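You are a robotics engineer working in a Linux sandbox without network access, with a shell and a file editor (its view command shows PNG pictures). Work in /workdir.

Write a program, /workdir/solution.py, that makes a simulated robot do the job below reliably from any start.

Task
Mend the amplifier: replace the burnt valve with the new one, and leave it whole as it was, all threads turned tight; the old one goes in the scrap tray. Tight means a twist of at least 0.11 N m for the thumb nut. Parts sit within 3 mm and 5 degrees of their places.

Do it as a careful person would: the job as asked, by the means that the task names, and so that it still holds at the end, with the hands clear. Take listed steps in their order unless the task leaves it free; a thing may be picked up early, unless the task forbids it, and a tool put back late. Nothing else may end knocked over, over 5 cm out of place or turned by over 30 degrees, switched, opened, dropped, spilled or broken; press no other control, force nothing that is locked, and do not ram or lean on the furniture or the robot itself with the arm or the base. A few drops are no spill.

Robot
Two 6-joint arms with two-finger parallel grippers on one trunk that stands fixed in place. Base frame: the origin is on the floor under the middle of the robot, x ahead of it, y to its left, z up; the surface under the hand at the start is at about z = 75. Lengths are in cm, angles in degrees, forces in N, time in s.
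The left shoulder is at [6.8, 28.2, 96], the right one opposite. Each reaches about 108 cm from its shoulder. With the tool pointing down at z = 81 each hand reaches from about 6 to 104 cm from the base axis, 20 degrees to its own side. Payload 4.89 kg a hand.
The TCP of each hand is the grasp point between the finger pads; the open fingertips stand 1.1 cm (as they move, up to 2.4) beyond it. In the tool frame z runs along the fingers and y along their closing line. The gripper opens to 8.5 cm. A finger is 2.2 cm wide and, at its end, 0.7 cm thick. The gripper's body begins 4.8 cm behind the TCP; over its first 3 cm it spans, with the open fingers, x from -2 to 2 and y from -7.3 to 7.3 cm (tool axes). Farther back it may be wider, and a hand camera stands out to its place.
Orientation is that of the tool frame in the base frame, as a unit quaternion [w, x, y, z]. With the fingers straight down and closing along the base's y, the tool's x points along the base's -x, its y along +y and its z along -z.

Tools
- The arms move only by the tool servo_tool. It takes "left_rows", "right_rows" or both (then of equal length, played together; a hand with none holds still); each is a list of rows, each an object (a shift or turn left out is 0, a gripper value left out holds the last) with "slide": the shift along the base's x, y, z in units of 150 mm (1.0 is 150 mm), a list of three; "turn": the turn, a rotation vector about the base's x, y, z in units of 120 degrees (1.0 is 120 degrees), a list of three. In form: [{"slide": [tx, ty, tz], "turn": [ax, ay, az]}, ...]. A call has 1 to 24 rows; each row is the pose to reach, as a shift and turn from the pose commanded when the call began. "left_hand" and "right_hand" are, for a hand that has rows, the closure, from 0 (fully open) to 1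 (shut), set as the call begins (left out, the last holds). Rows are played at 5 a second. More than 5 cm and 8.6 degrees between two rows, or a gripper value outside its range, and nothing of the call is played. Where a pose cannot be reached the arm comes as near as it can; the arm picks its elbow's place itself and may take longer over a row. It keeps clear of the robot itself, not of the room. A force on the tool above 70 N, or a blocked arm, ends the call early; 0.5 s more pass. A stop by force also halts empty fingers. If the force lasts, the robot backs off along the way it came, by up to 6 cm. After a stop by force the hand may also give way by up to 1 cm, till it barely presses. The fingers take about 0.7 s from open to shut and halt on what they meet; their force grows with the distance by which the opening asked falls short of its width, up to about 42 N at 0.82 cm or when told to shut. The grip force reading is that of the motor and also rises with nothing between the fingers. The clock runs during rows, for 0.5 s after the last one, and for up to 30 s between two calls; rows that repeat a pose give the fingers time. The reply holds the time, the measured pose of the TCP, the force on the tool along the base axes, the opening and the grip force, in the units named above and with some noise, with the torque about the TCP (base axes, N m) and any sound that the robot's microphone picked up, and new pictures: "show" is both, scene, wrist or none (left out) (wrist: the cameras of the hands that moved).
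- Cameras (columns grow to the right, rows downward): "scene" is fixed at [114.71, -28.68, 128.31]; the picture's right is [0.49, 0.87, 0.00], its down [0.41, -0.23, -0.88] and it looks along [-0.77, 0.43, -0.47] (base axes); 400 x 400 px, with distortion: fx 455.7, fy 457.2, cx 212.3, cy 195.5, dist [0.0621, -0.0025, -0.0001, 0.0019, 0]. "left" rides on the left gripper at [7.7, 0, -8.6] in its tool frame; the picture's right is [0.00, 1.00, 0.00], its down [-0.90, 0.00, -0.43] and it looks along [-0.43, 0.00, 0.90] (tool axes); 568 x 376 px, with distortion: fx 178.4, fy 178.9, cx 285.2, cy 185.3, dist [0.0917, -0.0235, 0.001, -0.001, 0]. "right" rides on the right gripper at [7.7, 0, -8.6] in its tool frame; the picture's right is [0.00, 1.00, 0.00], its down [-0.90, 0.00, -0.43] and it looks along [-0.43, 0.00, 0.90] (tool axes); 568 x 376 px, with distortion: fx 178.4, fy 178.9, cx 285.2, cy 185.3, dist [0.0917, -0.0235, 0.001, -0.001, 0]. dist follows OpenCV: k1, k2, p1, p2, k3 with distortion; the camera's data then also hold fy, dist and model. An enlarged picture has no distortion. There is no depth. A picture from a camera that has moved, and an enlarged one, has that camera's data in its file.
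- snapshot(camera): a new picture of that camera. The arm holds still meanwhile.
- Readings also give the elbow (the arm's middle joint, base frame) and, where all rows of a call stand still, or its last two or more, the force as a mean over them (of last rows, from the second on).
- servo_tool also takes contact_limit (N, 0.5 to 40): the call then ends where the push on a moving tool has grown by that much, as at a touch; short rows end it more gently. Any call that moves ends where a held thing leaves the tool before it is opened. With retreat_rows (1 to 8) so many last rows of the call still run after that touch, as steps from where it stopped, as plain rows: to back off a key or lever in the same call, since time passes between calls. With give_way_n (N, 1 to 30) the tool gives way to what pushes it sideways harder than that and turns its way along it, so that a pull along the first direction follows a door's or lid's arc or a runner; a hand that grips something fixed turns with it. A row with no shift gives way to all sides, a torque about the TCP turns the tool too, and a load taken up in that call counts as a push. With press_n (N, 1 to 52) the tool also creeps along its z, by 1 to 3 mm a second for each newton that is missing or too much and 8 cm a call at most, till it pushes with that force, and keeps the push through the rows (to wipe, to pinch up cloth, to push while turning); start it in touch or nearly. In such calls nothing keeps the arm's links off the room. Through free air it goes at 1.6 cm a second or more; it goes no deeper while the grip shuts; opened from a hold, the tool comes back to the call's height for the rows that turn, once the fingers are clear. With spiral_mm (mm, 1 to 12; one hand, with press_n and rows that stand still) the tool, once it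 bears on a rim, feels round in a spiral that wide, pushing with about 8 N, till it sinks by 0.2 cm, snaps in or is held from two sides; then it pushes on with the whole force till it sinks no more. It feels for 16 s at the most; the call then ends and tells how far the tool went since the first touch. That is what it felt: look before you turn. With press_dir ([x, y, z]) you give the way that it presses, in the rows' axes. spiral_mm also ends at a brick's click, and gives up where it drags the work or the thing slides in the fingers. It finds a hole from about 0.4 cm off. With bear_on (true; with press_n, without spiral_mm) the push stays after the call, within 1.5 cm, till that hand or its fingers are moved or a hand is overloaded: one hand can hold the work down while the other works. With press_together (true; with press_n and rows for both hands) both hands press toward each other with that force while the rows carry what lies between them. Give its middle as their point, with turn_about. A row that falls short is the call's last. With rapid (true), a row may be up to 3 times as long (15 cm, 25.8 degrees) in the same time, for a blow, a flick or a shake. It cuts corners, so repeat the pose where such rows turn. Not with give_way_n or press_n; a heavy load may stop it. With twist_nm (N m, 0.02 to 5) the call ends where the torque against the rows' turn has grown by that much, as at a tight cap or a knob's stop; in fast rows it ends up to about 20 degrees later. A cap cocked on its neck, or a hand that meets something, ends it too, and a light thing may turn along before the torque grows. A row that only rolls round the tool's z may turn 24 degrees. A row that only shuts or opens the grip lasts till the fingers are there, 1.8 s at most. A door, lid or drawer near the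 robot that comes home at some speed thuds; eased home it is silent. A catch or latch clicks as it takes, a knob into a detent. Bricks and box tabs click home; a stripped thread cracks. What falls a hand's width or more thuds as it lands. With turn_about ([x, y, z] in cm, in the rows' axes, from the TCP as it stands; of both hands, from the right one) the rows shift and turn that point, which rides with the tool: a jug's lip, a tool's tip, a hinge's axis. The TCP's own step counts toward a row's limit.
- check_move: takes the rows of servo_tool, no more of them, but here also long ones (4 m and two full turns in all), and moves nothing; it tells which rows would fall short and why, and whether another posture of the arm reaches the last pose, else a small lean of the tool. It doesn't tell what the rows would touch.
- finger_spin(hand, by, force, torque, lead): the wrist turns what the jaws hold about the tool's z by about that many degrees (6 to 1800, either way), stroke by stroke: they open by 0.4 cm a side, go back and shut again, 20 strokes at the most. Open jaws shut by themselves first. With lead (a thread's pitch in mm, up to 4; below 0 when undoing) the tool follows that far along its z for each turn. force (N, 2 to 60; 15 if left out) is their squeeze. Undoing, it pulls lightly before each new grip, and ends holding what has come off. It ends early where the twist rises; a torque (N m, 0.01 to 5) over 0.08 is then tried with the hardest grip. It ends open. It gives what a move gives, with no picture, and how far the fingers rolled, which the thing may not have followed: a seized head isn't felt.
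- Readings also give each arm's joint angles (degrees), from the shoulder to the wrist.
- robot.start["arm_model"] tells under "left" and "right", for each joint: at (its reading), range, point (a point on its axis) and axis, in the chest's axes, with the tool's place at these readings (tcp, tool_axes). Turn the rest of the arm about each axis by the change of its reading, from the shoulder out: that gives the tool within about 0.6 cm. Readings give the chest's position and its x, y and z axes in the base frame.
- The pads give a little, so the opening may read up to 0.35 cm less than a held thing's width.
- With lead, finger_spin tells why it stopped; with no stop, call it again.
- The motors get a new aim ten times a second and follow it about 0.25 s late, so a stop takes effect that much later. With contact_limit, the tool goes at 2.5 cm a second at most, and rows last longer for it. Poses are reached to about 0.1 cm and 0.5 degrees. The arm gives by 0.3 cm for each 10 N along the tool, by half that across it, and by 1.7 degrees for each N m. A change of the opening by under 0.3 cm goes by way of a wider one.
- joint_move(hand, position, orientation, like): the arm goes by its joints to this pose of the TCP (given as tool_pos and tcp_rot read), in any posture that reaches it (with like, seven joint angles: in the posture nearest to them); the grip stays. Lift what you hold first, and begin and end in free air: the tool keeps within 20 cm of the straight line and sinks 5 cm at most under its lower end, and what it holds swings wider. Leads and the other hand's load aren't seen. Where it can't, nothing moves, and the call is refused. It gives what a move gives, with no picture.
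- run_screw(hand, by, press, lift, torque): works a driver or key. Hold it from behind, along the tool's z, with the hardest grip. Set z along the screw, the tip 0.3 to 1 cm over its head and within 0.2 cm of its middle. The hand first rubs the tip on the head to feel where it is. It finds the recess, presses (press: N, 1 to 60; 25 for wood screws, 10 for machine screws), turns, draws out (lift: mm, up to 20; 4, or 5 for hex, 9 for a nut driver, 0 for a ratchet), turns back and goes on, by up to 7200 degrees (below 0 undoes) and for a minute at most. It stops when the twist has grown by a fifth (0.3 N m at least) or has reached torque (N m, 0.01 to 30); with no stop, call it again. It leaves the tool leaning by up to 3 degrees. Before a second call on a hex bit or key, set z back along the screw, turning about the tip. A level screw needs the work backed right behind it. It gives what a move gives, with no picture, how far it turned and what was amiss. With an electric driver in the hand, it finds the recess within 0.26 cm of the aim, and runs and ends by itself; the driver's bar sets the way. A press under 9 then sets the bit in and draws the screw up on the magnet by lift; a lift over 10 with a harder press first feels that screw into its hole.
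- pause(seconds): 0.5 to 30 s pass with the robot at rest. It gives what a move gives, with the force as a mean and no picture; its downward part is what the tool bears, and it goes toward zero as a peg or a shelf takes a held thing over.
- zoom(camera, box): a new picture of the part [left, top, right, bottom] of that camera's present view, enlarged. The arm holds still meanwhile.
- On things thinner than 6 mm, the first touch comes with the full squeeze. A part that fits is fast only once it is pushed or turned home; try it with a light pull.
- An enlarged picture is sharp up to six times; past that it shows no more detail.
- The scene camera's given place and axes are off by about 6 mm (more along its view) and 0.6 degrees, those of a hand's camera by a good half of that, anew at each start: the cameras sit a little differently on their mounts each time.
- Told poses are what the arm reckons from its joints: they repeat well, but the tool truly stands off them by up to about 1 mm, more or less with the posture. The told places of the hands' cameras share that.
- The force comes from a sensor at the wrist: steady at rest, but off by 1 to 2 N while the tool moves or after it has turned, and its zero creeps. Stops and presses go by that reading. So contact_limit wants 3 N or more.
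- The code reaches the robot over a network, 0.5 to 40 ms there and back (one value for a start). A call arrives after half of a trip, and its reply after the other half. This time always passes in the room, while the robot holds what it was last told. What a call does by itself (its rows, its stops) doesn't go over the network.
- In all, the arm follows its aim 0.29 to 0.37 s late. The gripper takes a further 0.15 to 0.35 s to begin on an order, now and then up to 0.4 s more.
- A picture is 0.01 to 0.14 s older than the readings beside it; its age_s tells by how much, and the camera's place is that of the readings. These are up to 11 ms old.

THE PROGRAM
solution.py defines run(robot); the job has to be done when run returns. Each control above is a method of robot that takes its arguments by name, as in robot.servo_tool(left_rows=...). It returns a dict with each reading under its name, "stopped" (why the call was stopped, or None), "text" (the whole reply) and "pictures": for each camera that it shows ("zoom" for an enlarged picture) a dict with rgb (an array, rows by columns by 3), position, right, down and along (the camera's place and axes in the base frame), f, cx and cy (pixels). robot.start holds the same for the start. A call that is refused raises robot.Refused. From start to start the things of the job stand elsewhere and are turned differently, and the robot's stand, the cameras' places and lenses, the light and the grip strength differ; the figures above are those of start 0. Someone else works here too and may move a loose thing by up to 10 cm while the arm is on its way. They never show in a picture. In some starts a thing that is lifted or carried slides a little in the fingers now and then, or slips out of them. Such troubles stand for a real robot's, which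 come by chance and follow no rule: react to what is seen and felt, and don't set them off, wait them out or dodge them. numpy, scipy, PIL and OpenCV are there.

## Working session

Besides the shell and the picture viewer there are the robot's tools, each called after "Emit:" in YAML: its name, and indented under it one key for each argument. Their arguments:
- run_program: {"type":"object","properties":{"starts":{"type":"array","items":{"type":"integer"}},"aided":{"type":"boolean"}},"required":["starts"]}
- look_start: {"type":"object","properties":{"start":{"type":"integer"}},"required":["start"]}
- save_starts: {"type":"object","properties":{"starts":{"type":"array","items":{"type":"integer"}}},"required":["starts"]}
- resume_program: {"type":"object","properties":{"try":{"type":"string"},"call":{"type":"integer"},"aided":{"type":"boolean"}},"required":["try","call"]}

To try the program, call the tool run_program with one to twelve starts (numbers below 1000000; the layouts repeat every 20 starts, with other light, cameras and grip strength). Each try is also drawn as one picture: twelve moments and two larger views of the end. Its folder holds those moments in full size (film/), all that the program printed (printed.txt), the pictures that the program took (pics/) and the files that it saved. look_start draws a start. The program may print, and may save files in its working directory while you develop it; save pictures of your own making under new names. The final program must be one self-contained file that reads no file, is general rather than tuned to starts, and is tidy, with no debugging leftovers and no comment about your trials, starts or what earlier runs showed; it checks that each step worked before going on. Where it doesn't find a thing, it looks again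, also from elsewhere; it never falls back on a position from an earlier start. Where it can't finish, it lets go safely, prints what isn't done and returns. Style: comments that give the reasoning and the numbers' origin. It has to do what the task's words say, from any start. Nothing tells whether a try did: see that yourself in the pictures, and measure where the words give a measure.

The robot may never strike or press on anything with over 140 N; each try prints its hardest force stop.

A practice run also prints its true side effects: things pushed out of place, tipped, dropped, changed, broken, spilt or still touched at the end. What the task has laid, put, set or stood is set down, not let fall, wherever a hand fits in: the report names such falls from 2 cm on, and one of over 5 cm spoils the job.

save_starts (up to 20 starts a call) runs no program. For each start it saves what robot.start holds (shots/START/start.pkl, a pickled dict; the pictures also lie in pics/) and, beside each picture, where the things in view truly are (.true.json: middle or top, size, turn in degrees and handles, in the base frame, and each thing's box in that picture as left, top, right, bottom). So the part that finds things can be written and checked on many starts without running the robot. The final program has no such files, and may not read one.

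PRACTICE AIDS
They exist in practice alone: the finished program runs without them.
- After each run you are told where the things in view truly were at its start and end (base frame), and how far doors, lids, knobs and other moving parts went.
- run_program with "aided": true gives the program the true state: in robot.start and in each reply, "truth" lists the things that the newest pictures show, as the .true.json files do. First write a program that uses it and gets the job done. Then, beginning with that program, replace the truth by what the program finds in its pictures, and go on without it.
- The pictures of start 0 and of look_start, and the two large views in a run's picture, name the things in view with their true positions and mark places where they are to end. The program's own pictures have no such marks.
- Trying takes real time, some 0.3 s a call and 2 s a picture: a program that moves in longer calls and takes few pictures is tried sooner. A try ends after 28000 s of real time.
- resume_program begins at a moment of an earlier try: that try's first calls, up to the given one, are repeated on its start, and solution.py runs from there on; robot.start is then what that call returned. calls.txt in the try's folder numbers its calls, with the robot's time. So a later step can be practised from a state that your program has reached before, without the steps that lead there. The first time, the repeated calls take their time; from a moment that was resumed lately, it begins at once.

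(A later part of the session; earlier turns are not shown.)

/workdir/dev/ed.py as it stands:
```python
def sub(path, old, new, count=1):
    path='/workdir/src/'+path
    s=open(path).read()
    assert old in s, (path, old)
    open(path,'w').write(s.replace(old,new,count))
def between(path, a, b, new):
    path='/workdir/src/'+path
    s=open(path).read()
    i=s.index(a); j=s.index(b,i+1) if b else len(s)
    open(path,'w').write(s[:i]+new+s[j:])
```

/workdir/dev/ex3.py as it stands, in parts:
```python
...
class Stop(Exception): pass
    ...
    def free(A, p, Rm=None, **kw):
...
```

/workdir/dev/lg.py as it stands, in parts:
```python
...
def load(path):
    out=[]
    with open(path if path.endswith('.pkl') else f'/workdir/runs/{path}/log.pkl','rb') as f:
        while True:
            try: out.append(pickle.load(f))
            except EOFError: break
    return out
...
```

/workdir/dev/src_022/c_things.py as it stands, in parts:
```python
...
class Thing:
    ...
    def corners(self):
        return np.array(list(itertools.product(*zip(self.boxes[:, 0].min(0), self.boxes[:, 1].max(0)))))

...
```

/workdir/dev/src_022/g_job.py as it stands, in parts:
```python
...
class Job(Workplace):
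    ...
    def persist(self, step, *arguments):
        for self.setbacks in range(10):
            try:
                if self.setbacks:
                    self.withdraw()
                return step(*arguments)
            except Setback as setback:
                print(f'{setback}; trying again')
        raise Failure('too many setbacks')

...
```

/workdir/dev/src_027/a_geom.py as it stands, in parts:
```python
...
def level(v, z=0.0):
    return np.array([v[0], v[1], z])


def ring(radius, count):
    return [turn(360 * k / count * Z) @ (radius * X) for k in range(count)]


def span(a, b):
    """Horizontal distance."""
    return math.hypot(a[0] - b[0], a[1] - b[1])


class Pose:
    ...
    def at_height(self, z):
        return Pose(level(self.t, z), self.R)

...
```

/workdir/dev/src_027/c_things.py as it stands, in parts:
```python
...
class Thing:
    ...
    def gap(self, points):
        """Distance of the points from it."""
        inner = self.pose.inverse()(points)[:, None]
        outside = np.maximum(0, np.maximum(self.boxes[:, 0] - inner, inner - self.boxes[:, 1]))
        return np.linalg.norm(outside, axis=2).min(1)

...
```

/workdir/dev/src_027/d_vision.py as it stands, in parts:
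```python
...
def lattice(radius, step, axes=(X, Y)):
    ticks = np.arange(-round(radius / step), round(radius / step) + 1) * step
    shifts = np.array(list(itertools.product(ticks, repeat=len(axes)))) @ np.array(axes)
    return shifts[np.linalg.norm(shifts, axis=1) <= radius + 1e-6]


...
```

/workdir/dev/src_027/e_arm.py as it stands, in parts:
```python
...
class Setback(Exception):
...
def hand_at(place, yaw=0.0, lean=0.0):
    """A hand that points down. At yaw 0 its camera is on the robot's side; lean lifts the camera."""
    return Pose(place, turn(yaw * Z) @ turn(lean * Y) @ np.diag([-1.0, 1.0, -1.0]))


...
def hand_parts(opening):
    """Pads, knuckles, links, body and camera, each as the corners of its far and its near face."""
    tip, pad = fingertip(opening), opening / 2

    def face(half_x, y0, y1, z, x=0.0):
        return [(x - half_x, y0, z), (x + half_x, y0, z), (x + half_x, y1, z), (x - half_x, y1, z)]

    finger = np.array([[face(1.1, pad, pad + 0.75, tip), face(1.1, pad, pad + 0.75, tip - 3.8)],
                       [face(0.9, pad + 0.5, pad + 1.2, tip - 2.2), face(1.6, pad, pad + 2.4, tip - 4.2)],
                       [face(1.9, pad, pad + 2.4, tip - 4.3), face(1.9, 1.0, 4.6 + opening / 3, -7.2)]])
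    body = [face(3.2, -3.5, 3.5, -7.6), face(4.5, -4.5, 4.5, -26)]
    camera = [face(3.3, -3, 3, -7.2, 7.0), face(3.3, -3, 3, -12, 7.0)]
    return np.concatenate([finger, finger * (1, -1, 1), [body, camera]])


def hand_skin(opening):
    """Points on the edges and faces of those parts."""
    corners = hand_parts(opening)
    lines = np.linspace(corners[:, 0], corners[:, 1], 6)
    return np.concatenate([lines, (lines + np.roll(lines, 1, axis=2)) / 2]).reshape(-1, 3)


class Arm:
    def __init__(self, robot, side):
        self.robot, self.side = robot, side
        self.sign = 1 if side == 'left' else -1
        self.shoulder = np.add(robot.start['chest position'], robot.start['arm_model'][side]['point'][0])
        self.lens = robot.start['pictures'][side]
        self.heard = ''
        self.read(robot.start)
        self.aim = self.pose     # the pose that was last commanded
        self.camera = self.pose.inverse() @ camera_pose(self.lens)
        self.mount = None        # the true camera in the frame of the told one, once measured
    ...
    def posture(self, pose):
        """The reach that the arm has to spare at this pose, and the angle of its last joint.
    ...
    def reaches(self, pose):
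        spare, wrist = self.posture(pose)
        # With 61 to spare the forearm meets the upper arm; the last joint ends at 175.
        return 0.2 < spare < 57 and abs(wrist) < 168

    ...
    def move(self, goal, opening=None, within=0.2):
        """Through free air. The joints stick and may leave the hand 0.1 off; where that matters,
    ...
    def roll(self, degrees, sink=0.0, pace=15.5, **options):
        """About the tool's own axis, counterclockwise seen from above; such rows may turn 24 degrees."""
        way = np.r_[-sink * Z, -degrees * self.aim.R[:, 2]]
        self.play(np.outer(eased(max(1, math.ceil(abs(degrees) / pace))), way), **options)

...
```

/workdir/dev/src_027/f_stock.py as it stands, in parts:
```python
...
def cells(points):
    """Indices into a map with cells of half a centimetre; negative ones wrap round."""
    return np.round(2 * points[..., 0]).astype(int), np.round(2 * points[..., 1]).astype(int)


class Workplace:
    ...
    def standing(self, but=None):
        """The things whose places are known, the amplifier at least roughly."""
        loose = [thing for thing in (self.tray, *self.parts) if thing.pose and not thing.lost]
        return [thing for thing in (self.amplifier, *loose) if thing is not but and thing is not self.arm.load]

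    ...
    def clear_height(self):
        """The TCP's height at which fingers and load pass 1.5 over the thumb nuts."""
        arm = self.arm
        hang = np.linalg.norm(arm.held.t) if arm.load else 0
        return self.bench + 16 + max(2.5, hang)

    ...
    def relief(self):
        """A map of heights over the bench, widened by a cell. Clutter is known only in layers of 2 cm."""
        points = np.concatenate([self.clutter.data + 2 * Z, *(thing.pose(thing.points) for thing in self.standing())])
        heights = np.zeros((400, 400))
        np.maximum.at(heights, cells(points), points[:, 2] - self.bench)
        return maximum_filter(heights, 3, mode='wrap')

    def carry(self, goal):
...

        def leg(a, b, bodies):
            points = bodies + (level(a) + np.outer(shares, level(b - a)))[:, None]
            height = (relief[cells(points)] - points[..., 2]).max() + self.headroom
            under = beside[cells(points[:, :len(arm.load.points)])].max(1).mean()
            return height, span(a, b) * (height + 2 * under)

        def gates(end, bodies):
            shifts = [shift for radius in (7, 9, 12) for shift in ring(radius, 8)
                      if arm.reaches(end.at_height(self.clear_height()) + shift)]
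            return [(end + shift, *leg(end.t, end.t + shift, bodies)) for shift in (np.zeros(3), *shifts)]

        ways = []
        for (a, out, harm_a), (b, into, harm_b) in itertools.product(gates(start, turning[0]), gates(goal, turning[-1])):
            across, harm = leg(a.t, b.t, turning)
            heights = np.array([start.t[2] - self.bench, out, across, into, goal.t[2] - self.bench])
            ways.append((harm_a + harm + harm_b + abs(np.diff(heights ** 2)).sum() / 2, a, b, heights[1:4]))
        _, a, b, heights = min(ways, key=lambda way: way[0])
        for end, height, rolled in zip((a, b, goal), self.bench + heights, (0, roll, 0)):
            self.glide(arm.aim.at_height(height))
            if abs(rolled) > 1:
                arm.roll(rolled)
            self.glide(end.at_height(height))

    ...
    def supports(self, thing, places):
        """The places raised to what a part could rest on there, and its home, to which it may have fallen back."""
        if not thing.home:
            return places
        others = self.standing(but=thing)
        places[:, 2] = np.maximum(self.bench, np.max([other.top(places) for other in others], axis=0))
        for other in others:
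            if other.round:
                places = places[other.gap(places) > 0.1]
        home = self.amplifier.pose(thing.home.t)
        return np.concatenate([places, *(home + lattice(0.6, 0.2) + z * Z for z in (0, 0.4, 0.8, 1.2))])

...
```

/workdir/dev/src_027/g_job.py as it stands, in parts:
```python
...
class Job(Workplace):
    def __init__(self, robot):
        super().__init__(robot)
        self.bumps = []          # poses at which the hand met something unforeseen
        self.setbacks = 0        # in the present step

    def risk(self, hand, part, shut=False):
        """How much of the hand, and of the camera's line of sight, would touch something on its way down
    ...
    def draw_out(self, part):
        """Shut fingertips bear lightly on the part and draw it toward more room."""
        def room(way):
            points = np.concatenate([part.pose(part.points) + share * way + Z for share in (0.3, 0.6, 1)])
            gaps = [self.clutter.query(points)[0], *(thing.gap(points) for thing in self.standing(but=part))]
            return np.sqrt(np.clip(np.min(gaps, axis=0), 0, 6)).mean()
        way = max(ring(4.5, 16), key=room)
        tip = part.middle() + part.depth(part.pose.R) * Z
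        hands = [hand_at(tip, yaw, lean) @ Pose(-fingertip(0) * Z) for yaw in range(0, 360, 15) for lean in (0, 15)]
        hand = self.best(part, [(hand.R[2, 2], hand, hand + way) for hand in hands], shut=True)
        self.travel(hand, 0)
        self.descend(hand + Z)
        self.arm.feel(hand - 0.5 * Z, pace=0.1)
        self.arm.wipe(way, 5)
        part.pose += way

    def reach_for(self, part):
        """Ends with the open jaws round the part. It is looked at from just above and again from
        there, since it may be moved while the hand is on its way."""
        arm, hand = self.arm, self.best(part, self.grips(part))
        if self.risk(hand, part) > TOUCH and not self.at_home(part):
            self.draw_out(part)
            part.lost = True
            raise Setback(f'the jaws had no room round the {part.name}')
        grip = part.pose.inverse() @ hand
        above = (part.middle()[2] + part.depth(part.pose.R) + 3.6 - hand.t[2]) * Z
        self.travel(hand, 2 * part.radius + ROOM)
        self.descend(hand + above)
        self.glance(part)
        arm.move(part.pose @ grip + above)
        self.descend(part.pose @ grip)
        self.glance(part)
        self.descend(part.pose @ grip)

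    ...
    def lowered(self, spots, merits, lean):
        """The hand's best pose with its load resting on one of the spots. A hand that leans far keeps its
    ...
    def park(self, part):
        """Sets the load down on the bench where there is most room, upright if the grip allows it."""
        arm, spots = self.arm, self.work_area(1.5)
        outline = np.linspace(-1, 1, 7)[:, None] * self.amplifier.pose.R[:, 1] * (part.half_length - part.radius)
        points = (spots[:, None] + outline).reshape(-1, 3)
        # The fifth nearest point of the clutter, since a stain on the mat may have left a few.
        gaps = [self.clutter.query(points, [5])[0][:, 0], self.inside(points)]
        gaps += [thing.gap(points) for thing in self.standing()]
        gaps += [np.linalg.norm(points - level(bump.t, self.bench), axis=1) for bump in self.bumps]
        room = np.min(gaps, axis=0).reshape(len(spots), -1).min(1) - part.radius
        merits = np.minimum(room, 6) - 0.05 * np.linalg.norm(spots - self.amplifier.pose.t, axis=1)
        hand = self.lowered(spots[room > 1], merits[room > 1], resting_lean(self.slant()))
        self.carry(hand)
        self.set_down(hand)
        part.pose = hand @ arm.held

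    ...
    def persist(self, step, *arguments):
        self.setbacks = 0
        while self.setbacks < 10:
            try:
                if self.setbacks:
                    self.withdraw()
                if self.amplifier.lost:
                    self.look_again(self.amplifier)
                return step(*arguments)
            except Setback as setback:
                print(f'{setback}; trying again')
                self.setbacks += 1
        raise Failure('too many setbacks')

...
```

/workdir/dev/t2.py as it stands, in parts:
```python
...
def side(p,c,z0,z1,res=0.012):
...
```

View /workdir/runs/027_start112/film.png

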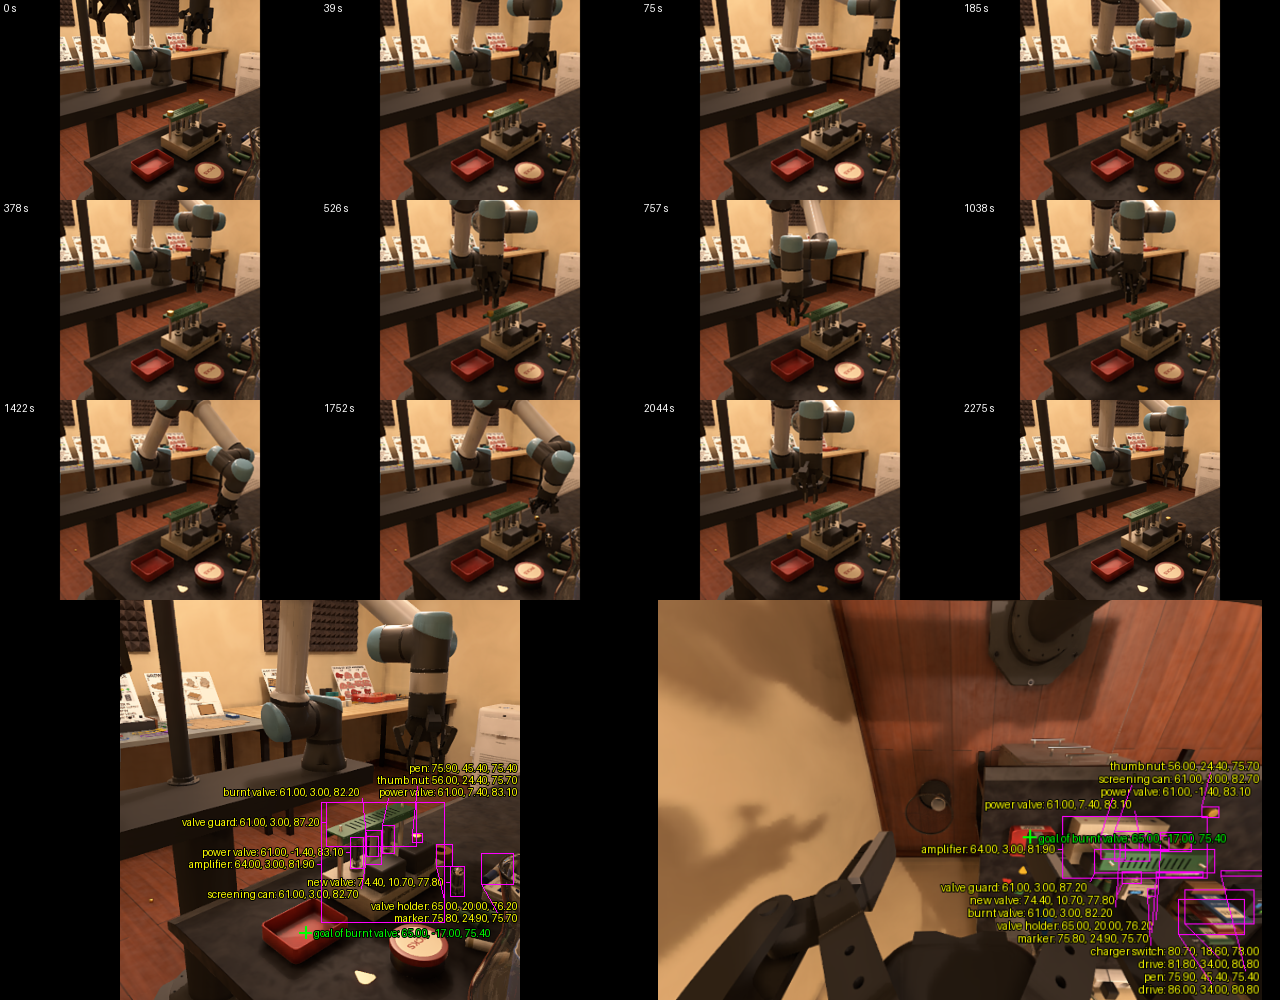

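```bash
cd /workdir && PYTHONPATH=dev:$PYTHONPATH python - <<'EOF'
from ed import *
sub('e_arm.py','''                       [face(0.9, pad + 0.5, pad + 1.2, tip - 2.2), face(1.6, pad, pad + 2.4, tip - 4.2)],
                       [face(1.9, pad, pad + 2.4, tip - 4.3), face(1.9, 1.0, 4.6 + opening / 3, -7.2)]])
    body = [face(3.2, -3.5, 3.5, -7.6), face(4.5, -4.5, 4.5, -26)]
''','''                       [face(0.9, pad + 0.5, pad + 1.2, tip - 2.2), face(1.6, pad, pad + 2.7, tip - 4.2)],
                       [face(1.9, pad, pad + 2.7, tip - 4.3), face(1.9, 1.0, 6.3 + opening / 8, -7.2)]])
    body = [face(4.5, -4.5, 4.5, -8), face(4.5, -4.5, 4.5, -26)]
''')
between('e_arm.py','''    lines = np.linspace(corners[:, 0]''','''

class Arm''','''    lines = np.linspace(corners[:, 0], corners[:, 1], 6)
    return np.linspace(lines, np.roll(lines, 1, axis=2), 4, endpoint=False).reshape(-1, 3)
''')
f='f_stock.py'
between(f,'''        def leg(a, b, bodies):''','''        for end, height, rolled in zip''','''        def leg(a, b, bodies):
            points = bodies + (level(a) + np.outer(shares, level(b - a)))[:, None]
            height = (relief[cells(points)] - points[..., 2]).max() + self.headroom
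            under = 2 * beside[cells(points[:, :len(arm.load.points)])].max(1)
            # What tumbles runs on in the line of the way, and the bench is narrow; so across it counts more.
            return height, span(a, b) * (height + under.mean()) + 2 * abs(b[0] - a[0]) * height, under[-1]

        def gates(end, bodies):
            shifts = [shift for radius in (7, 9, 12) for shift in ring(radius, 12)
                      if arm.reaches(end.at_height(self.clear_height()) + shift)]
            return [(end + shift, *leg(end.t, end.t + shift, bodies)) for shift in (np.zeros(3), *shifts)]

        ways = []
        for (a, out, harm_a, under_a), (b, into, harm_b, under_b) in itertools.product(
                gates(start, turning[0]), gates(goal, turning[-1])):
            across, harm, _ = leg(a.t, b.t, turning)
            heights = np.array([start.t[2] - self.bench, out, across, into, goal.t[2] - self.bench])
            climbs = abs(np.diff(heights ** 2)).sum() / 2 + abs(np.diff(heights[1:4])) @ (under_a, under_b)
            ways.append((harm_a + harm + harm_b + climbs, a, b, heights[1:4]))
        _, a, b, heights = min(ways, key=lambda way: way[0])
''')
sub(f,"*(home + lattice(0.6, 0.2) + z * Z for z in (0, 0.4, 0.8, 1.2))])","*(home + lattice(thing.extent / 3, 0.2) + z * Z for z in (0, 0.4, 0.8, 1.2))])")
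sub('g_job.py',"- 0.05 * np.linalg.norm(spots - self.amplifier.pose.t, axis=1)","- 0.07 * np.linalg.norm(spots - self.amplifier.pose(level(part.home.t)), axis=1)")
EOF
./mk.sh && cd dev && python t33.py 022_start21 022_start26 022_start37 022_start24 | grep -v sighted | awk '/grip/{g=$2" r"$8} /park/{p=$2} /calls/{print $0, g, p} /^022/{print}' | cut -c1-150
```

```text
1552 solution.py
022_start21
  left nut     0.7s calls 5 len 20 mean h 10.9 wrist -79->-96 [-96 -79] spare 23.8 at [ 5. 28.  3.] 0.01s r0.00 0.07s
  right nut    0.7s calls 5 len 14 mean h 10.7 wrist -65->-57 [-65 -57] spare 11.7 at [ -6. -16.   3.] 0.01s r0.00 0.06s
  guard        1.1s calls 6 len 51 mean h 6.7 wrist -72->-111 [-111 -69] spare 20.2 at [-4. 41.  2.] 0.01s r0.00 0.04s
  can          0.8s calls 5 len 25 mean h 4.2 wrist -72->-86 [-86 -70] spare 20.1 at [-5. 17.  7.] 0.01s r0.00 0.05s
  burnt valve  0.8s calls 6 len 32 mean h 6.3 wrist -72->-115 [-129 -70] spare 13.1 at [  2. -21.   4.] 0.01s r0.00 0.05s
  new valve    0.8s calls 6 len 38 mean h 5.2 wrist -89->-72 [-94 -69] spare 22.1 at [ 0.  0. 10.] 0.06s r0.00 0.05s
  can          0.8s calls 4 len 23 mean h 4.4 wrist -86->-72 [-84 -70] spare 20.1 at [-0.  0. 11.] 0.07s r0.00 0.05s
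  guard        1.1s calls 6 len 49 mean h 8.7 wrist -111->-72 [-111 -70] spare 20.2 at [ 0.  0. 14.] 0.01s r0.00 0.05s
  left nut     0.6s calls 5 len 28 mean h 7.0 wrist 144->161 [143 161] spare 23.8 at [-0.  9. 16.] 0.08s r0.00 0.05s
  right nut    0.7s calls 4 len 14 mean h 10.3 wrist 153->145 [145 153] spare 11.7 at [-0. -8. 16.] 0.08s r0.00 0.05s
022_start26
  left nut     0.7s calls 5 len 13 mean h 10.3 wrist -88->-98 [-98 -88] spare 17.7 at [-5. 20.  3.] 0.01s r0.00 0.07s
  right nut    0.3s calls 6 len 20 mean h 8.7 wrist -75->-65 [-75 -65] spare -0.1 at [  7. -26.   3.] 0.01s r0.00 0.07s
  guard        1.1s calls 6 len 43 mean h 8.1 wrist -81->-111 [-111 -81] spare 15.5 at [-1. 36.  2.] 0.00s r0.00 0.03s
  can          0.8s calls 3 len 8 mean h 11.1 wrist -81->-81 [-82 -81] spare 15.4 at [-8.  0.  7.] 0.01s r0.00 0.05s
  burnt valve  0.8s calls 6 len 23 mean h 15.0 wrist -81->-103 [-121 -76] spare 13.2 at [ -3. -20.   4.] 0.01s r0.00 0.05s
  new valve    0.7s calls 5 len 24 mean h 9.8 wrist -0->-81 [-88 7] spare 9.8 at [-0. -0. 10.] 0.07s r0.00 0.05s
  can          0.8s calls 2 len 8 mean h 11.1 wrist -81->-81 [-81 -81] spare 15.4 at [-0. -0. 11.] 0.06s r0.00 0.05s
  guard        1.1s calls 2 len 37 mean h 15.4 wrist -111->-81 [-111 -81] spare 15.5 at [ 0. -0. 14.] 0.01s r0.00 0.05s
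  left nut     0.7s calls 4 len 13 mean h 11.0 wrist 142->152 [142 152] spare 17.7 at [-0.  9. 16.] 0.08s r0.00 0.05s
  right nut    0.3s calls 5 len 20 mean h 9.1 wrist 145->150 [140 155] spare -0.1 at [-0. -9. 16.] 0.08s r0.00 0.05s
022_start37
  left nut     0.7s calls 5 len 13 mean h 10.4 wrist -78->-89 [-89 -78] spare 28.1 at [-5. 20.  3.] 0.01s r0.00 0.07s
  right nut    0.7s calls 5 len 14 mean h 10.8 wrist -63->-55 [-63 -55] spare 15.4 at [ -6. -16.   3.] 0.01s r0.00 0.07s
  guard        1.1s calls 6 len 43 mean h 8.2 wrist -70->-107 [-107 -70] spare 24.4 at [-1. 36.  2.] 0.01s r0.00 0.03s
  can          0.8s calls 6 len 31 mean h 6.8 wrist -70->-50 [-70 -50] spare 16.2 at [ -6. -24.   7.] 0.01s r0.00 0.05s
  burnt valve  0.8s calls 7 len 31 mean h 6.5 wrist -70->-134 [-143 -68] spare 20.4 at [  2. -21.   4.] 0.01s r0.00 0.05s
  new valve    0.8s calls 4 len 14 mean h 4.6 wrist -57->-70 [-70 -59] spare 26.3 at [ 0. -0. 10.] 0.06s r0.00 0.05s
  can          0.8s calls 4 len 31 mean h 5.2 wrist -50->-70 [-70 -50] spare 16.2 at [-0.  0. 11.] 0.07s r0.00 0.05s
  guard        1.1s calls 2 len 37 mean h 15.5 wrist -107->-70 [-107 -70] spare 24.4 at [ 0.  0. 14.] 0.01s r0.00 0.05s
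  left nut     0.5s calls 4 len 13 mean h 11.1 wrist 151->162 [151 162] spare 28.1 at [-0.  8. 16.] 0.08s r0.00 0.05s
  right nut    0.7s calls 2 len 10 mean h 15.5 wrist 155->147 [147 155] spare 19.5 at [-0. -9. 16.] 0.07s r0.00 0.05s
022_start24
  left nut     0.7s calls 5 len 13 mean h 10.3 wrist -82->-95 [-95 -82] spare 29.9 at [-5. 20.  3.] 0.01s r0.00 0.06s
  right nut    0.5s calls 6 len 26 mean h 6.8 wrist -67->-59 [-67 -56] spare 7.8 at [ 10. -25.   3.] 0.01s r0.00 0.07s
  guard        1.1s calls 6 len 59 mean h 7.3 wrist -74->-115 [-121 -74] spare 26.7 at [ 6. 42.  2.] 0.01s r0.00 0.03s
  can          0.8s calls 6 len 40 mean h 5.0 wrist -74->-112 [-112 -74] spare 25.7 at [-5. 35.  7.] 0.01s r0.00 0.38s
  burnt valve  0.8s calls 7 len 26 mean h 5.4 wrist -74->-86 [-118 -72] spare 19.4 at [ -2. -19.   4.] 0.01s r0.00 0.38s
  new valve    0.8s calls 6 len 38 mean h 3.9 wrist -96->-74 [-99 -72] spare 28.8 at [ 0.  0. 10.] 0.08s r0.00 0.38s
  can          0.8s calls 5 len 41 mean h 5.0 wrist -112->-74 [-111 -72] spare 26.6 at [-0.  0. 11.] 0.07s r0.00 0.38s
  guard        1.1s calls 3 len 42 mean h 12.9 wrist -115->-74 [-114 -74] spare 26.7 at [ 0. -0. 14.] 0.01s r0.00 0.38s
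  left nut     0.7s calls 4 len 13 mean h 11.0 wrist 145->158 [145 158] spare 29.9 at [-0.  9. 16.] 0.08s r0.00 0.38s
  right nut    0.5s calls 4 len 19 mean h 8.5 wrist 151->143 [143 151] spare 7.5 at [-0. -9. 16.] 0.07s r0.00 0.38s
```

View /workdir/view/m.png

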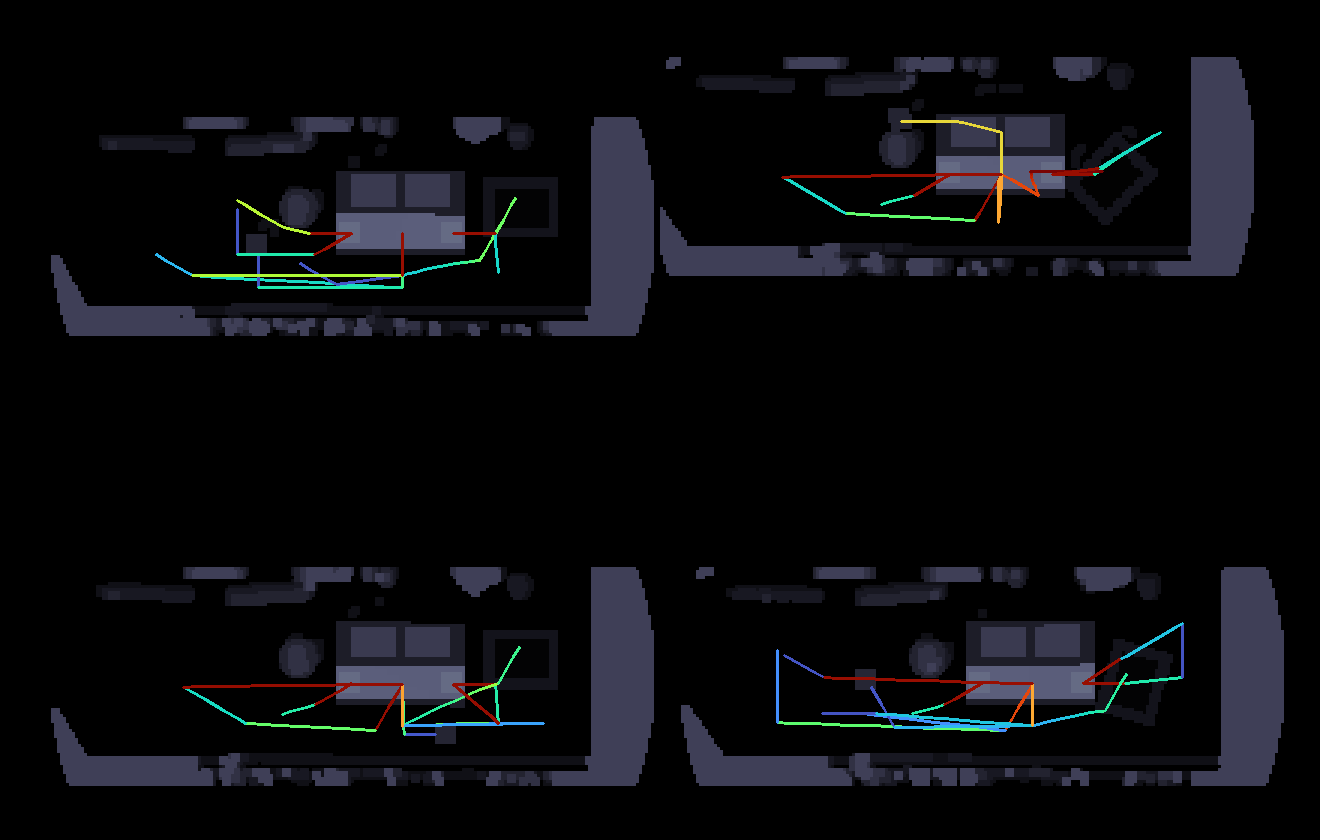

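```bash
cd /workdir && PYTHONPATH=dev:$PYTHONPATH python - <<'EOF'
from ed import *
f='f_stock.py'
sub(f,'''            # What tumbles runs on in the line of the way, and the bench is narrow; so across it counts more.
            return height, span(a, b) * (height + under.mean()) + 2 * abs(b[0] - a[0]) * height, under[-1]
''','''            # What is round rolls on in the line of the way, and the bench is narrow; so across it counts more.
            rolls = 2 * abs(b[0] - a[0]) * height * arm.load.round
            return height, span(a, b) * (height + under.mean()) + rolls, under[-1]
''')
sub('g_job.py',"""        merits = np.minimum(room, 6) - 0.07 * np.linalg.norm(spots - self.amplifier.pose(level(part.home.t)), axis=1)
""","""        # Best is a near place on the arm's own side, which leaves the way past the amplifier free.
        aside = arm.sign * (spots - self.amplifier.pose.t)[:, 1]
        merits = np.minimum(room, 6) - 0.05 * abs(aside) - 3 * (aside < 15)
""")
EOF
./mk.sh && cd dev && python t33.py 022_start21 022_start26 022_start37 022_start24 | grep -v sighted | awk '/grip/{g=$2" r"$8} /park/{p=$2} /calls/{print $0, g, p} /^022/{print}' | cut -c1-130
```

```text
1555 solution.py
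022_start21
  left nut     0.7s calls 6 len 30 mean h 7.3 wrist -79->-97 [-98 -79] spare 23.8 at [ 5. 29.  3.] 0.01s r0.00 0.07s
  right nut    0.7s calls 6 len 46 mean h 7.8 wrist -65->-102 [-102 -65] spare 15.8 at [-5. 32.  3.] 0.01s r0.00 0.07s
  guard        1.1s calls 5 len 55 mean h 7.9 wrist -72->-111 [-111 -72] spare 20.2 at [ 2. 44.  2.] 0.01s r0.00 0.04s
  can          0.8s calls 5 len 25 mean h 4.2 wrist -72->-86 [-86 -70] spare 20.1 at [-5. 17.  7.] 0.01s r0.00 0.06s
  burnt valve  0.8s calls 6 len 32 mean h 6.3 wrist -72->-115 [-129 -70] spare 13.1 at [  2. -21.   4.] 0.01s r0.00 0.06s
  new valve    0.8s calls 6 len 38 mean h 5.2 wrist -89->-72 [-94 -69] spare 22.1 at [ 0.  0. 10.] 0.06s r0.00 0.06s
  can          0.8s calls 4 len 23 mean h 4.4 wrist -86->-72 [-84 -70] spare 20.1 at [-0.  0. 11.] 0.06s r0.00 0.06s
  guard        1.1s calls 6 len 58 mean h 6.9 wrist -111->-72 [-111 -69] spare 20.2 at [ 0.  0. 14.] 0.01s r0.00 0.06s
  left nut     0.6s calls 5 len 26 mean h 6.5 wrist 143->161 [143 161] spare 23.8 at [-0.  8. 16.] 0.08s r0.00 0.06s
  right nut    0.7s calls 6 len 44 mean h 8.7 wrist 153->145 [114 159] spare 15.8 at [-0. -8. 16.] 0.08s r0.00 0.06s
022_start26
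  left nut     0.7s calls 5 len 13 mean h 10.3 wrist -88->-98 [-98 -88] spare 17.7 at [-5. 20.  3.] 0.01s r0.00 0.07s
  right nut    0.7s calls 6 len 45 mean h 7.7 wrist -75->-104 [-104 -75] spare 12.4 at [-1. 27.  3.] 0.01s r0.00 0.06s
  guard        1.1s calls 6 len 58 mean h 6.7 wrist -81->-114 [-114 -80] spare 14.6 at [ 5. 43.  2.] 0.01s r0.00 0.03s
  can          0.8s calls 5 len 41 mean h 5.2 wrist -81->-113 [-113 -81] spare 14.7 at [-5. 36.  7.] 0.01s r0.00 0.05s
  burnt valve  0.8s calls 6 len 27 mean h 6.1 wrist -81->-103 [-126 -81] spare 13.9 at [ -3. -20.   4.] 0.01s r0.00 0.05s
  new valve    0.7s calls 5 len 24 mean h 9.8 wrist -0->-81 [-88 7] spare 9.8 at [-0. -0. 10.] 0.07s r0.00 0.05s
  can          0.8s calls 4 len 44 mean h 4.6 wrist -113->-81 [-113 -81] spare 15.4 at [-0.  0. 11.] 0.07s r0.00 0.05s
  guard        1.1s calls 6 len 58 mean h 6.7 wrist -114->-81 [-114 -80] spare 14.6 at [ 0.  0. 14.] 0.01s r0.00 0.05s
  left nut     0.7s calls 4 len 13 mean h 11.0 wrist 142->152 [142 152] spare 17.7 at [-0.  9. 16.] 0.08s r0.00 0.05s
  right nut    0.7s calls 6 len 44 mean h 7.7 wrist 151->150 [123 153] spare 12.4 at [-0. -8. 16.] 0.08s r0.00 0.05s
022_start37
  left nut     0.7s calls 5 len 13 mean h 10.4 wrist -78->-89 [-89 -78] spare 28.1 at [-5. 20.  3.] 0.01s r0.00 0.07s
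  right nut    0.7s calls 6 len 54 mean h 7.5 wrist -63->-97 [-97 -57] spare 19.7 at [-1. 27.  3.] 0.01s r0.00 0.07s
  guard        1.1s calls 6 len 53 mean h 8.1 wrist -70->-111 [-111 -70] spare 24.4 at [ 5. 43.  2.] 0.01s r0.00 0.03s
  can          0.8s calls 5 len 41 mean h 5.3 wrist -70->-108 [-108 -70] spare 23.4 at [-5. 36.  7.] 0.01s r0.00 0.06s
  burnt valve  0.8s calls 7 len 32 mean h 6.5 wrist -70->-110 [-128 -68] spare 16.1 at [  2. -21.   4.] 0.01s r0.00 0.06s
  new valve    0.8s calls 4 len 14 mean h 4.6 wrist -57->-70 [-70 -59] spare 26.3 at [ 0. -0. 10.] 0.07s r0.00 0.06s
  can          0.8s calls 5 len 42 mean h 4.8 wrist -108->-70 [-107 -68] spare 24.2 at [-0.  0. 11.] 0.07s r0.00 0.06s
  guard        1.1s calls 6 len 58 mean h 6.8 wrist -111->-70 [-111 -67] spare 24.4 at [ 0.  0. 14.] 0.01s r0.00 0.06s
  left nut     0.6s calls 4 len 13 mean h 11.1 wrist 151->162 [151 162] spare 28.1 at [-0.  8. 16.] 0.08s r0.00 0.06s
  right nut    0.7s calls 6 len 44 mean h 8.4 wrist 143->147 [117 147] spare 19.7 at [-0. -8. 16.] 0.08s r0.00 0.06s
022_start24
  left nut     0.6s calls 5 len 13 mean h 10.3 wrist -82->-95 [-95 -82] spare 29.9 at [-5. 20.  3.] 0.01s r0.00 0.07s
  right nut    0.6s calls 6 len 59 mean h 8.4 wrist -67->-106 [-110 -67] spare 22.5 at [ 7. 33.  3.] 0.01s r0.00 0.06s
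  guard        1.0s calls 5 len 50 mean h 7.5 wrist -74->-118 [-118 -72] spare 26.7 at [-5. 41.  2.] 0.00s r0.00 0.04s
  can          0.8s calls 5 len 53 mean h 4.7 wrist -74->-115 [-115 -74] spare 25.7 at [ 6. 42.  7.] 0.01s r0.00 0.36s
  burnt valve  0.8s calls 7 len 26 mean h 5.4 wrist -74->-86 [-118 -72] spare 19.4 at [ -2. -19.   4.] 0.01s r0.00 0.36s
  new valve    0.8s calls 6 len 38 mean h 3.9 wrist -96->-74 [-99 -72] spare 28.8 at [ 0.  0. 10.] 0.07s r0.00 0.36s
  can          0.8s calls 6 len 44 mean h 8.9 wrist -115->-74 [-115 -74] spare 25.1 at [-0.  0. 11.] 0.07s r0.00 0.36s
  guard        1.1s calls 5 len 48 mean h 7.1 wrist -118->-74 [-116 -72] spare 26.7 at [-0. -0. 14.] 0.01s r0.00 0.36s
  left nut     0.7s calls 4 len 13 mean h 11.0 wrist 145->158 [145 158] spare 29.9 at [-0.  9. 16.] 0.07s r0.00 0.36s
  right nut    0.7s calls 5 len 42 mean h 13.3 wrist 149->143 [110 155] spare 22.3 at [-0. -8. 16.] 0.08s r0.00 0.36s
```

View /workdir/view/m.png

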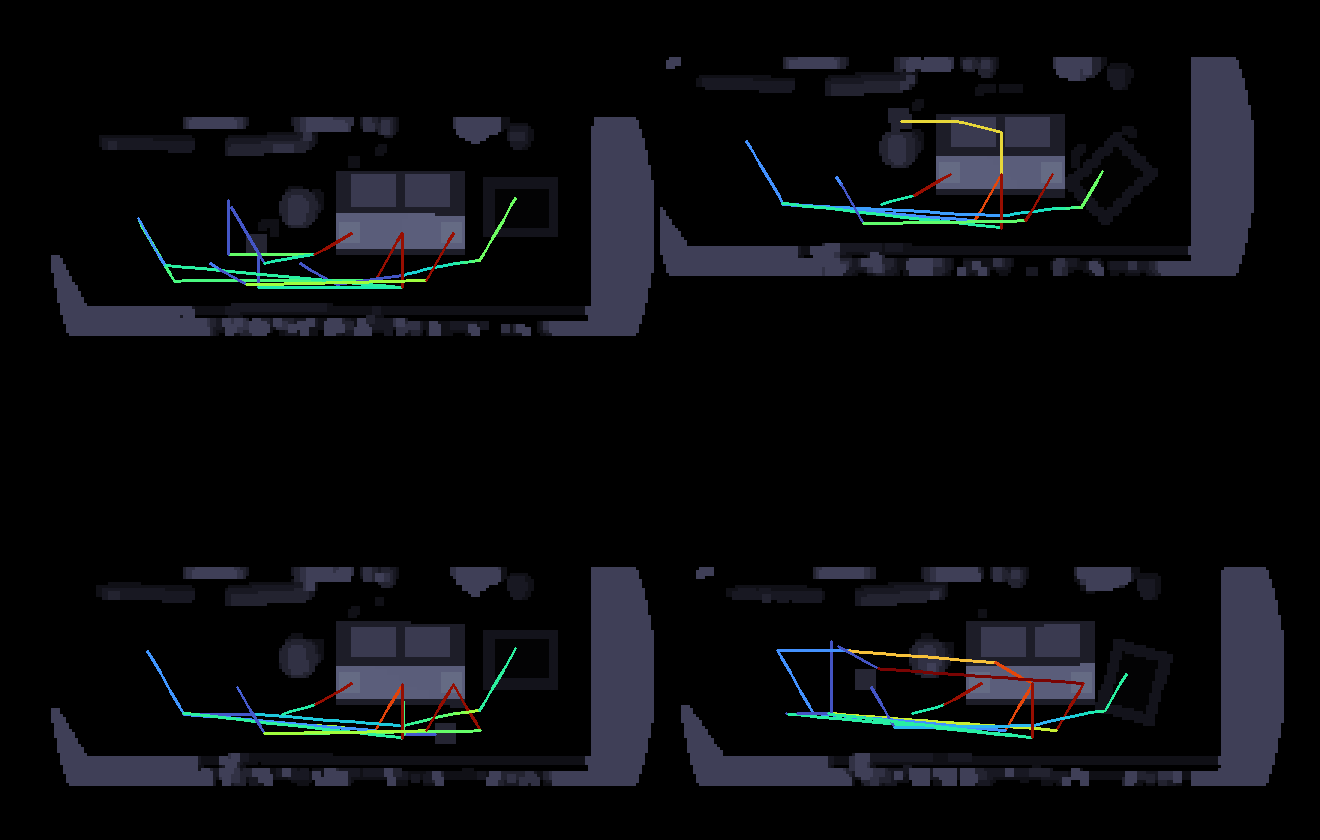

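```bash
cd /workdir && PYTHONPATH=dev:$PYTHONPATH python - <<'EOF'
from ed import *
between('g_job.py',"        # Best is a near place on the arm's own side","        hand = self.lowered(spots[room > 1]","""        # Best is a place near the part's home, well within reach, that leaves the way past the amplifier free.
        spare = np.array([arm.posture(hand_at(spot))[0] for spot in spots])
        merits = np.minimum(room, 6) + np.minimum(spare, 10) / 3 - 3 * (abs(spots - self.amplifier.pose.t)[:, 1] < 15)
        merits -= 0.08 * np.linalg.norm(spots - self.amplifier.pose(level(part.home.t)), axis=1)
""")
EOF
./mk.sh && cd dev && python t33.py 022_start21 022_start26 022_start37 022_start24 | grep -v sighted | awk '/grip/{g=$2" r"$8} /park/{p=$2} /calls/{print $0, g, p} /^022/{print}' | cut -c1-130
```

```text
1556 solution.py
022_start21
  left nut     0.8s calls 5 len 10 mean h 12.1 wrist -79->-86 [-86 -79] spare 23.8 at [-5. 17.  3.] 0.01s r0.00 0.17s
  right nut    0.7s calls 5 len 14 mean h 10.7 wrist -65->-57 [-65 -57] spare 11.7 at [ -6. -16.   3.] 0.01s r0.00 0.14s
  guard        1.1s calls 6 len 59 mean h 5.6 wrist -72->-105 [-109 -69] spare 20.2 at [ 5. 38.  2.] 0.01s r0.00 0.13s
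  can          0.8s calls 6 len 41 mean h 4.1 wrist -72->-103 [-103 -70] spare 20.1 at [-5. 33.  7.] 0.01s r0.00 0.14s
  burnt valve  0.8s calls 6 len 32 mean h 6.3 wrist -72->-115 [-129 -70] spare 13.1 at [  2. -21.   4.] 0.01s r0.00 0.14s
  new valve    0.8s calls 6 len 33 mean h 3.7 wrist -89->-72 [-89 -70] spare 22.1 at [ 0.  0. 10.] 0.07s r0.00 0.14s
  can          0.9s calls 5 len 39 mean h 5.0 wrist -103->-72 [-102 -70] spare 20.1 at [-0.  0. 11.] 0.07s r0.00 0.14s
  guard        1.1s calls 6 len 59 mean h 5.6 wrist -105->-72 [-109 -69] spare 20.2 at [ 0.  0. 14.] 0.01s r0.00 0.14s
  left nut     0.8s calls 3 len 10 mean h 15.4 wrist 4->146 [4 146] spare 23.8 at [ 0.  8. 16.] 0.09s r0.00 0.14s
  right nut    0.7s calls 4 len 14 mean h 10.3 wrist 153->145 [145 153] spare 11.7 at [-0. -8. 16.] 0.08s r0.00 0.14s
022_start26
  left nut     0.7s calls 5 len 13 mean h 10.3 wrist -88->-98 [-98 -88] spare 17.7 at [-5. 20.  3.] 0.01s r0.00 0.16s
  right nut    0.7s calls 6 len 44 mean h 8.4 wrist -75->-102 [-102 -75] spare 12.4 at [ 1. 26.  3.] 0.01s r0.00 0.16s
  guard        1.1s calls 6 len 50 mean h 6.9 wrist -81->-116 [-116 -80] spare 15.5 at [-5. 41.  2.] 0.01s r0.00 0.12s
  can          0.8s calls 6 len 41 mean h 8.2 wrist -81->-107 [-107 -81] spare 9.0 at [ 7. 34.  7.] 0.01s r0.00 0.14s
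  burnt valve  0.8s calls 6 len 27 mean h 6.1 wrist -81->-103 [-126 -81] spare 13.9 at [ -3. -20.   4.] 0.01s r0.00 0.14s
  new valve    0.8s calls 5 len 24 mean h 9.8 wrist -0->-81 [-88 7] spare 9.8 at [-0. -0. 10.] 0.08s r0.00 0.14s
  can          0.8s calls 5 len 39 mean h 8.4 wrist -107->-81 [-106 -81] spare 9.0 at [-0.  0. 11.] 0.07s r0.00 0.14s
  guard        1.1s calls 5 len 48 mean h 7.1 wrist -116->-81 [-115 -80] spare 15.5 at [ 0.  0. 14.] 0.01s r0.00 0.14s
  left nut     0.8s calls 4 len 13 mean h 11.0 wrist 142->152 [142 152] spare 17.7 at [-0.  9. 16.] 0.08s r0.00 0.14s
  right nut    0.8s calls 6 len 42 mean h 8.3 wrist 153->150 [125 155] spare 12.4 at [-0. -8. 16.] 0.08s r0.00 0.14s
022_start37
  left nut     0.7s calls 5 len 13 mean h 10.4 wrist -78->-89 [-89 -78] spare 28.1 at [-5. 20.  3.] 0.01s r0.00 0.16s
  right nut    0.7s calls 5 len 14 mean h 10.8 wrist -63->-55 [-63 -55] spare 15.4 at [ -6. -16.   3.] 0.01s r0.00 0.15s
  guard        1.1s calls 6 len 43 mean h 8.2 wrist -70->-107 [-107 -70] spare 24.4 at [-1. 36.  2.] 0.01s r0.00 0.12s
  can          0.8s calls 6 len 31 mean h 6.8 wrist -70->-50 [-70 -50] spare 16.2 at [ -6. -24.   7.] 0.01s r0.00 0.14s
  burnt valve  0.8s calls 7 len 31 mean h 6.5 wrist -70->-134 [-143 -68] spare 20.4 at [  2. -21.   4.] 0.01s r0.00 0.14s
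  new valve    0.8s calls 4 len 14 mean h 4.6 wrist -57->-70 [-70 -59] spare 26.3 at [ 0. -0. 10.] 0.07s r0.00 0.14s
  can          0.9s calls 4 len 31 mean h 5.2 wrist -50->-70 [-70 -50] spare 16.2 at [-0.  0. 11.] 0.07s r0.00 0.14s
  guard        1.1s calls 6 len 47 mean h 7.5 wrist -107->-70 [-107 -67] spare 24.4 at [ 0.  0. 14.] 0.01s r0.00 0.14s
  left nut     0.6s calls 4 len 13 mean h 11.1 wrist 151->162 [151 162] spare 28.1 at [-0.  8. 16.] 0.08s r0.00 0.14s
  right nut    0.7s calls 2 len 10 mean h 15.5 wrist 155->147 [147 155] spare 19.5 at [-0. -9. 16.] 0.08s r0.00 0.14s
022_start24
  left nut     0.7s calls 5 len 13 mean h 10.3 wrist -82->-95 [-95 -82] spare 29.9 at [-5. 20.  3.] 0.01s r0.00 0.15s
  right nut    0.7s calls 6 len 20 mean h 8.7 wrist -67->-52 [-67 -52] spare 18.3 at [ -7. -26.   3.] 0.01s r0.00 0.15s
  guard        1.1s calls 5 len 58 mean h 8.1 wrist -74->-115 [-115 -72] spare 26.7 at [ 6. 42.  2.] 0.00s r0.00 0.11s
  can          0.8s calls 6 len 40 mean h 5.0 wrist -74->-112 [-112 -74] spare 25.7 at [-5. 35.  7.] 0.01s r0.00 0.38s
  burnt valve  0.8s calls 7 len 26 mean h 5.4 wrist -74->-86 [-118 -72] spare 19.4 at [ -2. -19.   4.] 0.01s r0.00 0.38s
  new valve    0.8s calls 6 len 38 mean h 3.9 wrist -96->-74 [-99 -72] spare 28.8 at [ 0.  0. 10.] 0.07s r0.00 0.38s
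  can          0.8s calls 5 len 41 mean h 5.0 wrist -112->-74 [-111 -72] spare 26.6 at [-0.  0. 11.] 0.07s r0.00 0.38s
  guard        1.1s calls 5 len 52 mean h 7.8 wrist -115->-74 [-115 -74] spare 26.7 at [ 0. -0. 14.] 0.01s r0.00 0.38s
  left nut     0.7s calls 4 len 13 mean h 11.0 wrist 145->158 [145 158] spare 29.9 at [-0.  9. 16.] 0.08s r0.00 0.38s
  right nut    0.7s calls 5 len 20 mean h 10.0 wrist 143->143 [134 149] spare 17.9 at [-0. -9. 16.] 0.08s r0.00 0.38s
```

View /workdir/view/m.png

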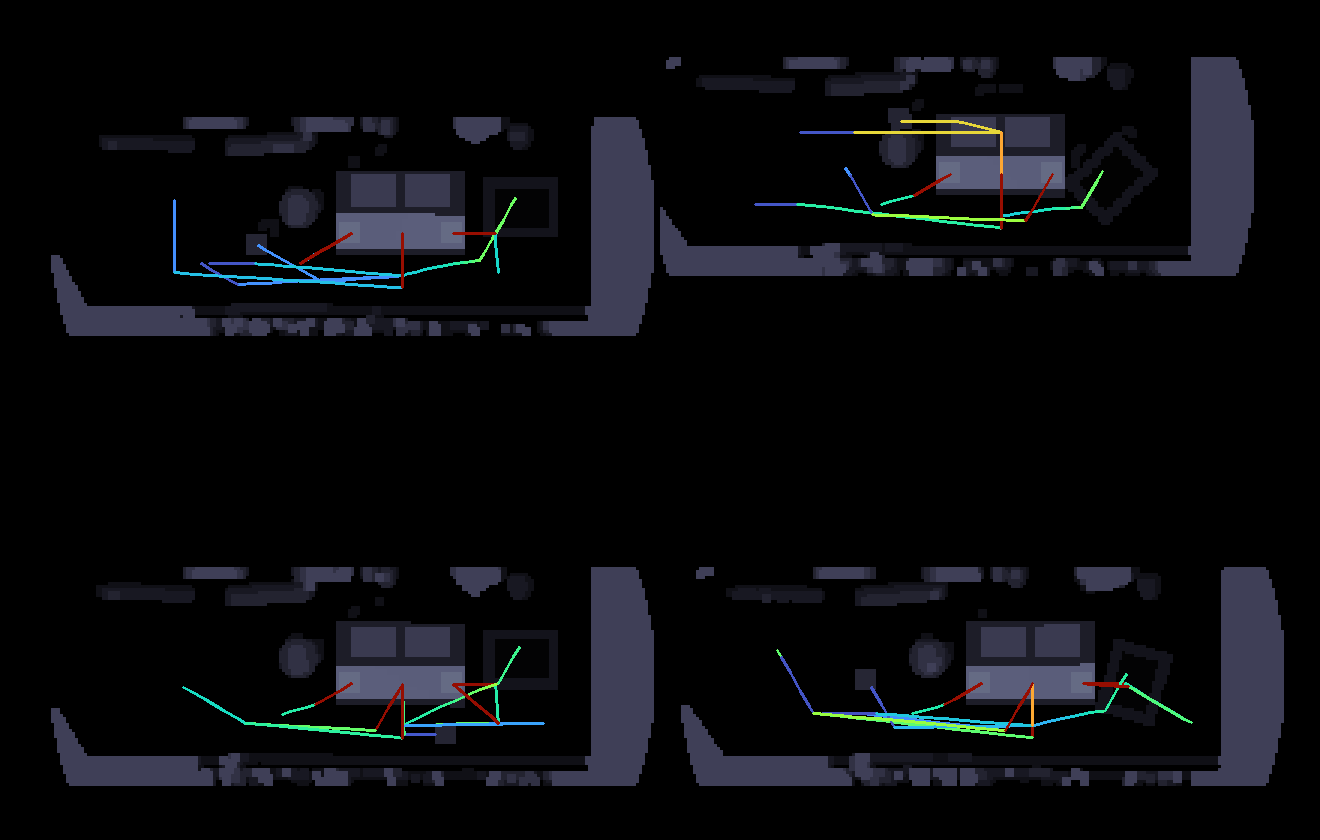

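```bash
cd /workdir && PYTHONPATH=dev:$PYTHONPATH python - <<'EOF'
from ed import *
f='g_job.py'
between(f,"        # Best is a place near the part's home","        hand = self.lowered(spots[room > 1]","""        # Best is a place near the part's home and well within reach. The way past the amplifier is
        # to stay free, and only a nut may go to the narrow side.
        spare = np.array([arm.posture(hand_at(spot))[0] for spot in spots])
        aside = arm.sign * (spots - self.amplifier.pose.t)[:, 1]
        in_the_way = (abs(aside) if part in self.nuts else aside) < 15
        far = np.linalg.norm(spots - self.amplifier.pose(level(part.home.t)), axis=1)
        merits = np.minimum(room, 6) + np.minimum(spare, 10) / 3 - 3 * in_the_way - 0.08 * far
""")
sub(f,'''            self.draw_out(part)
            part.lost = True
''','''            self.make_room(part)
''')
sub(f,'''        part.pose += way

''','''        part.pose, part.lost = part.pose + way, True

    def make_room(self, part):
        """A taller loose part beside it is cleared away; failing that, the part itself has to move."""
        for other in self.standing(but=part):
            if other.home and not other.fitted and other.height > part.height and other.gap(part.pose.t[None]) < 5:
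                return self.persist(self.clear_away, other)
        self.draw_out(part)

''')
sub(f,'''        self.setbacks = 0
        while self.setbacks < 10:
            try:''','''        for self.setbacks in range(10):
            try:''')
sub(f,'''                self.setbacks += 1
''','')
EOF
./mk.sh dev/x7.py; rm -rf dev/src_028; cp -r src dev/src_028
```

```text
1618 solution.py
```

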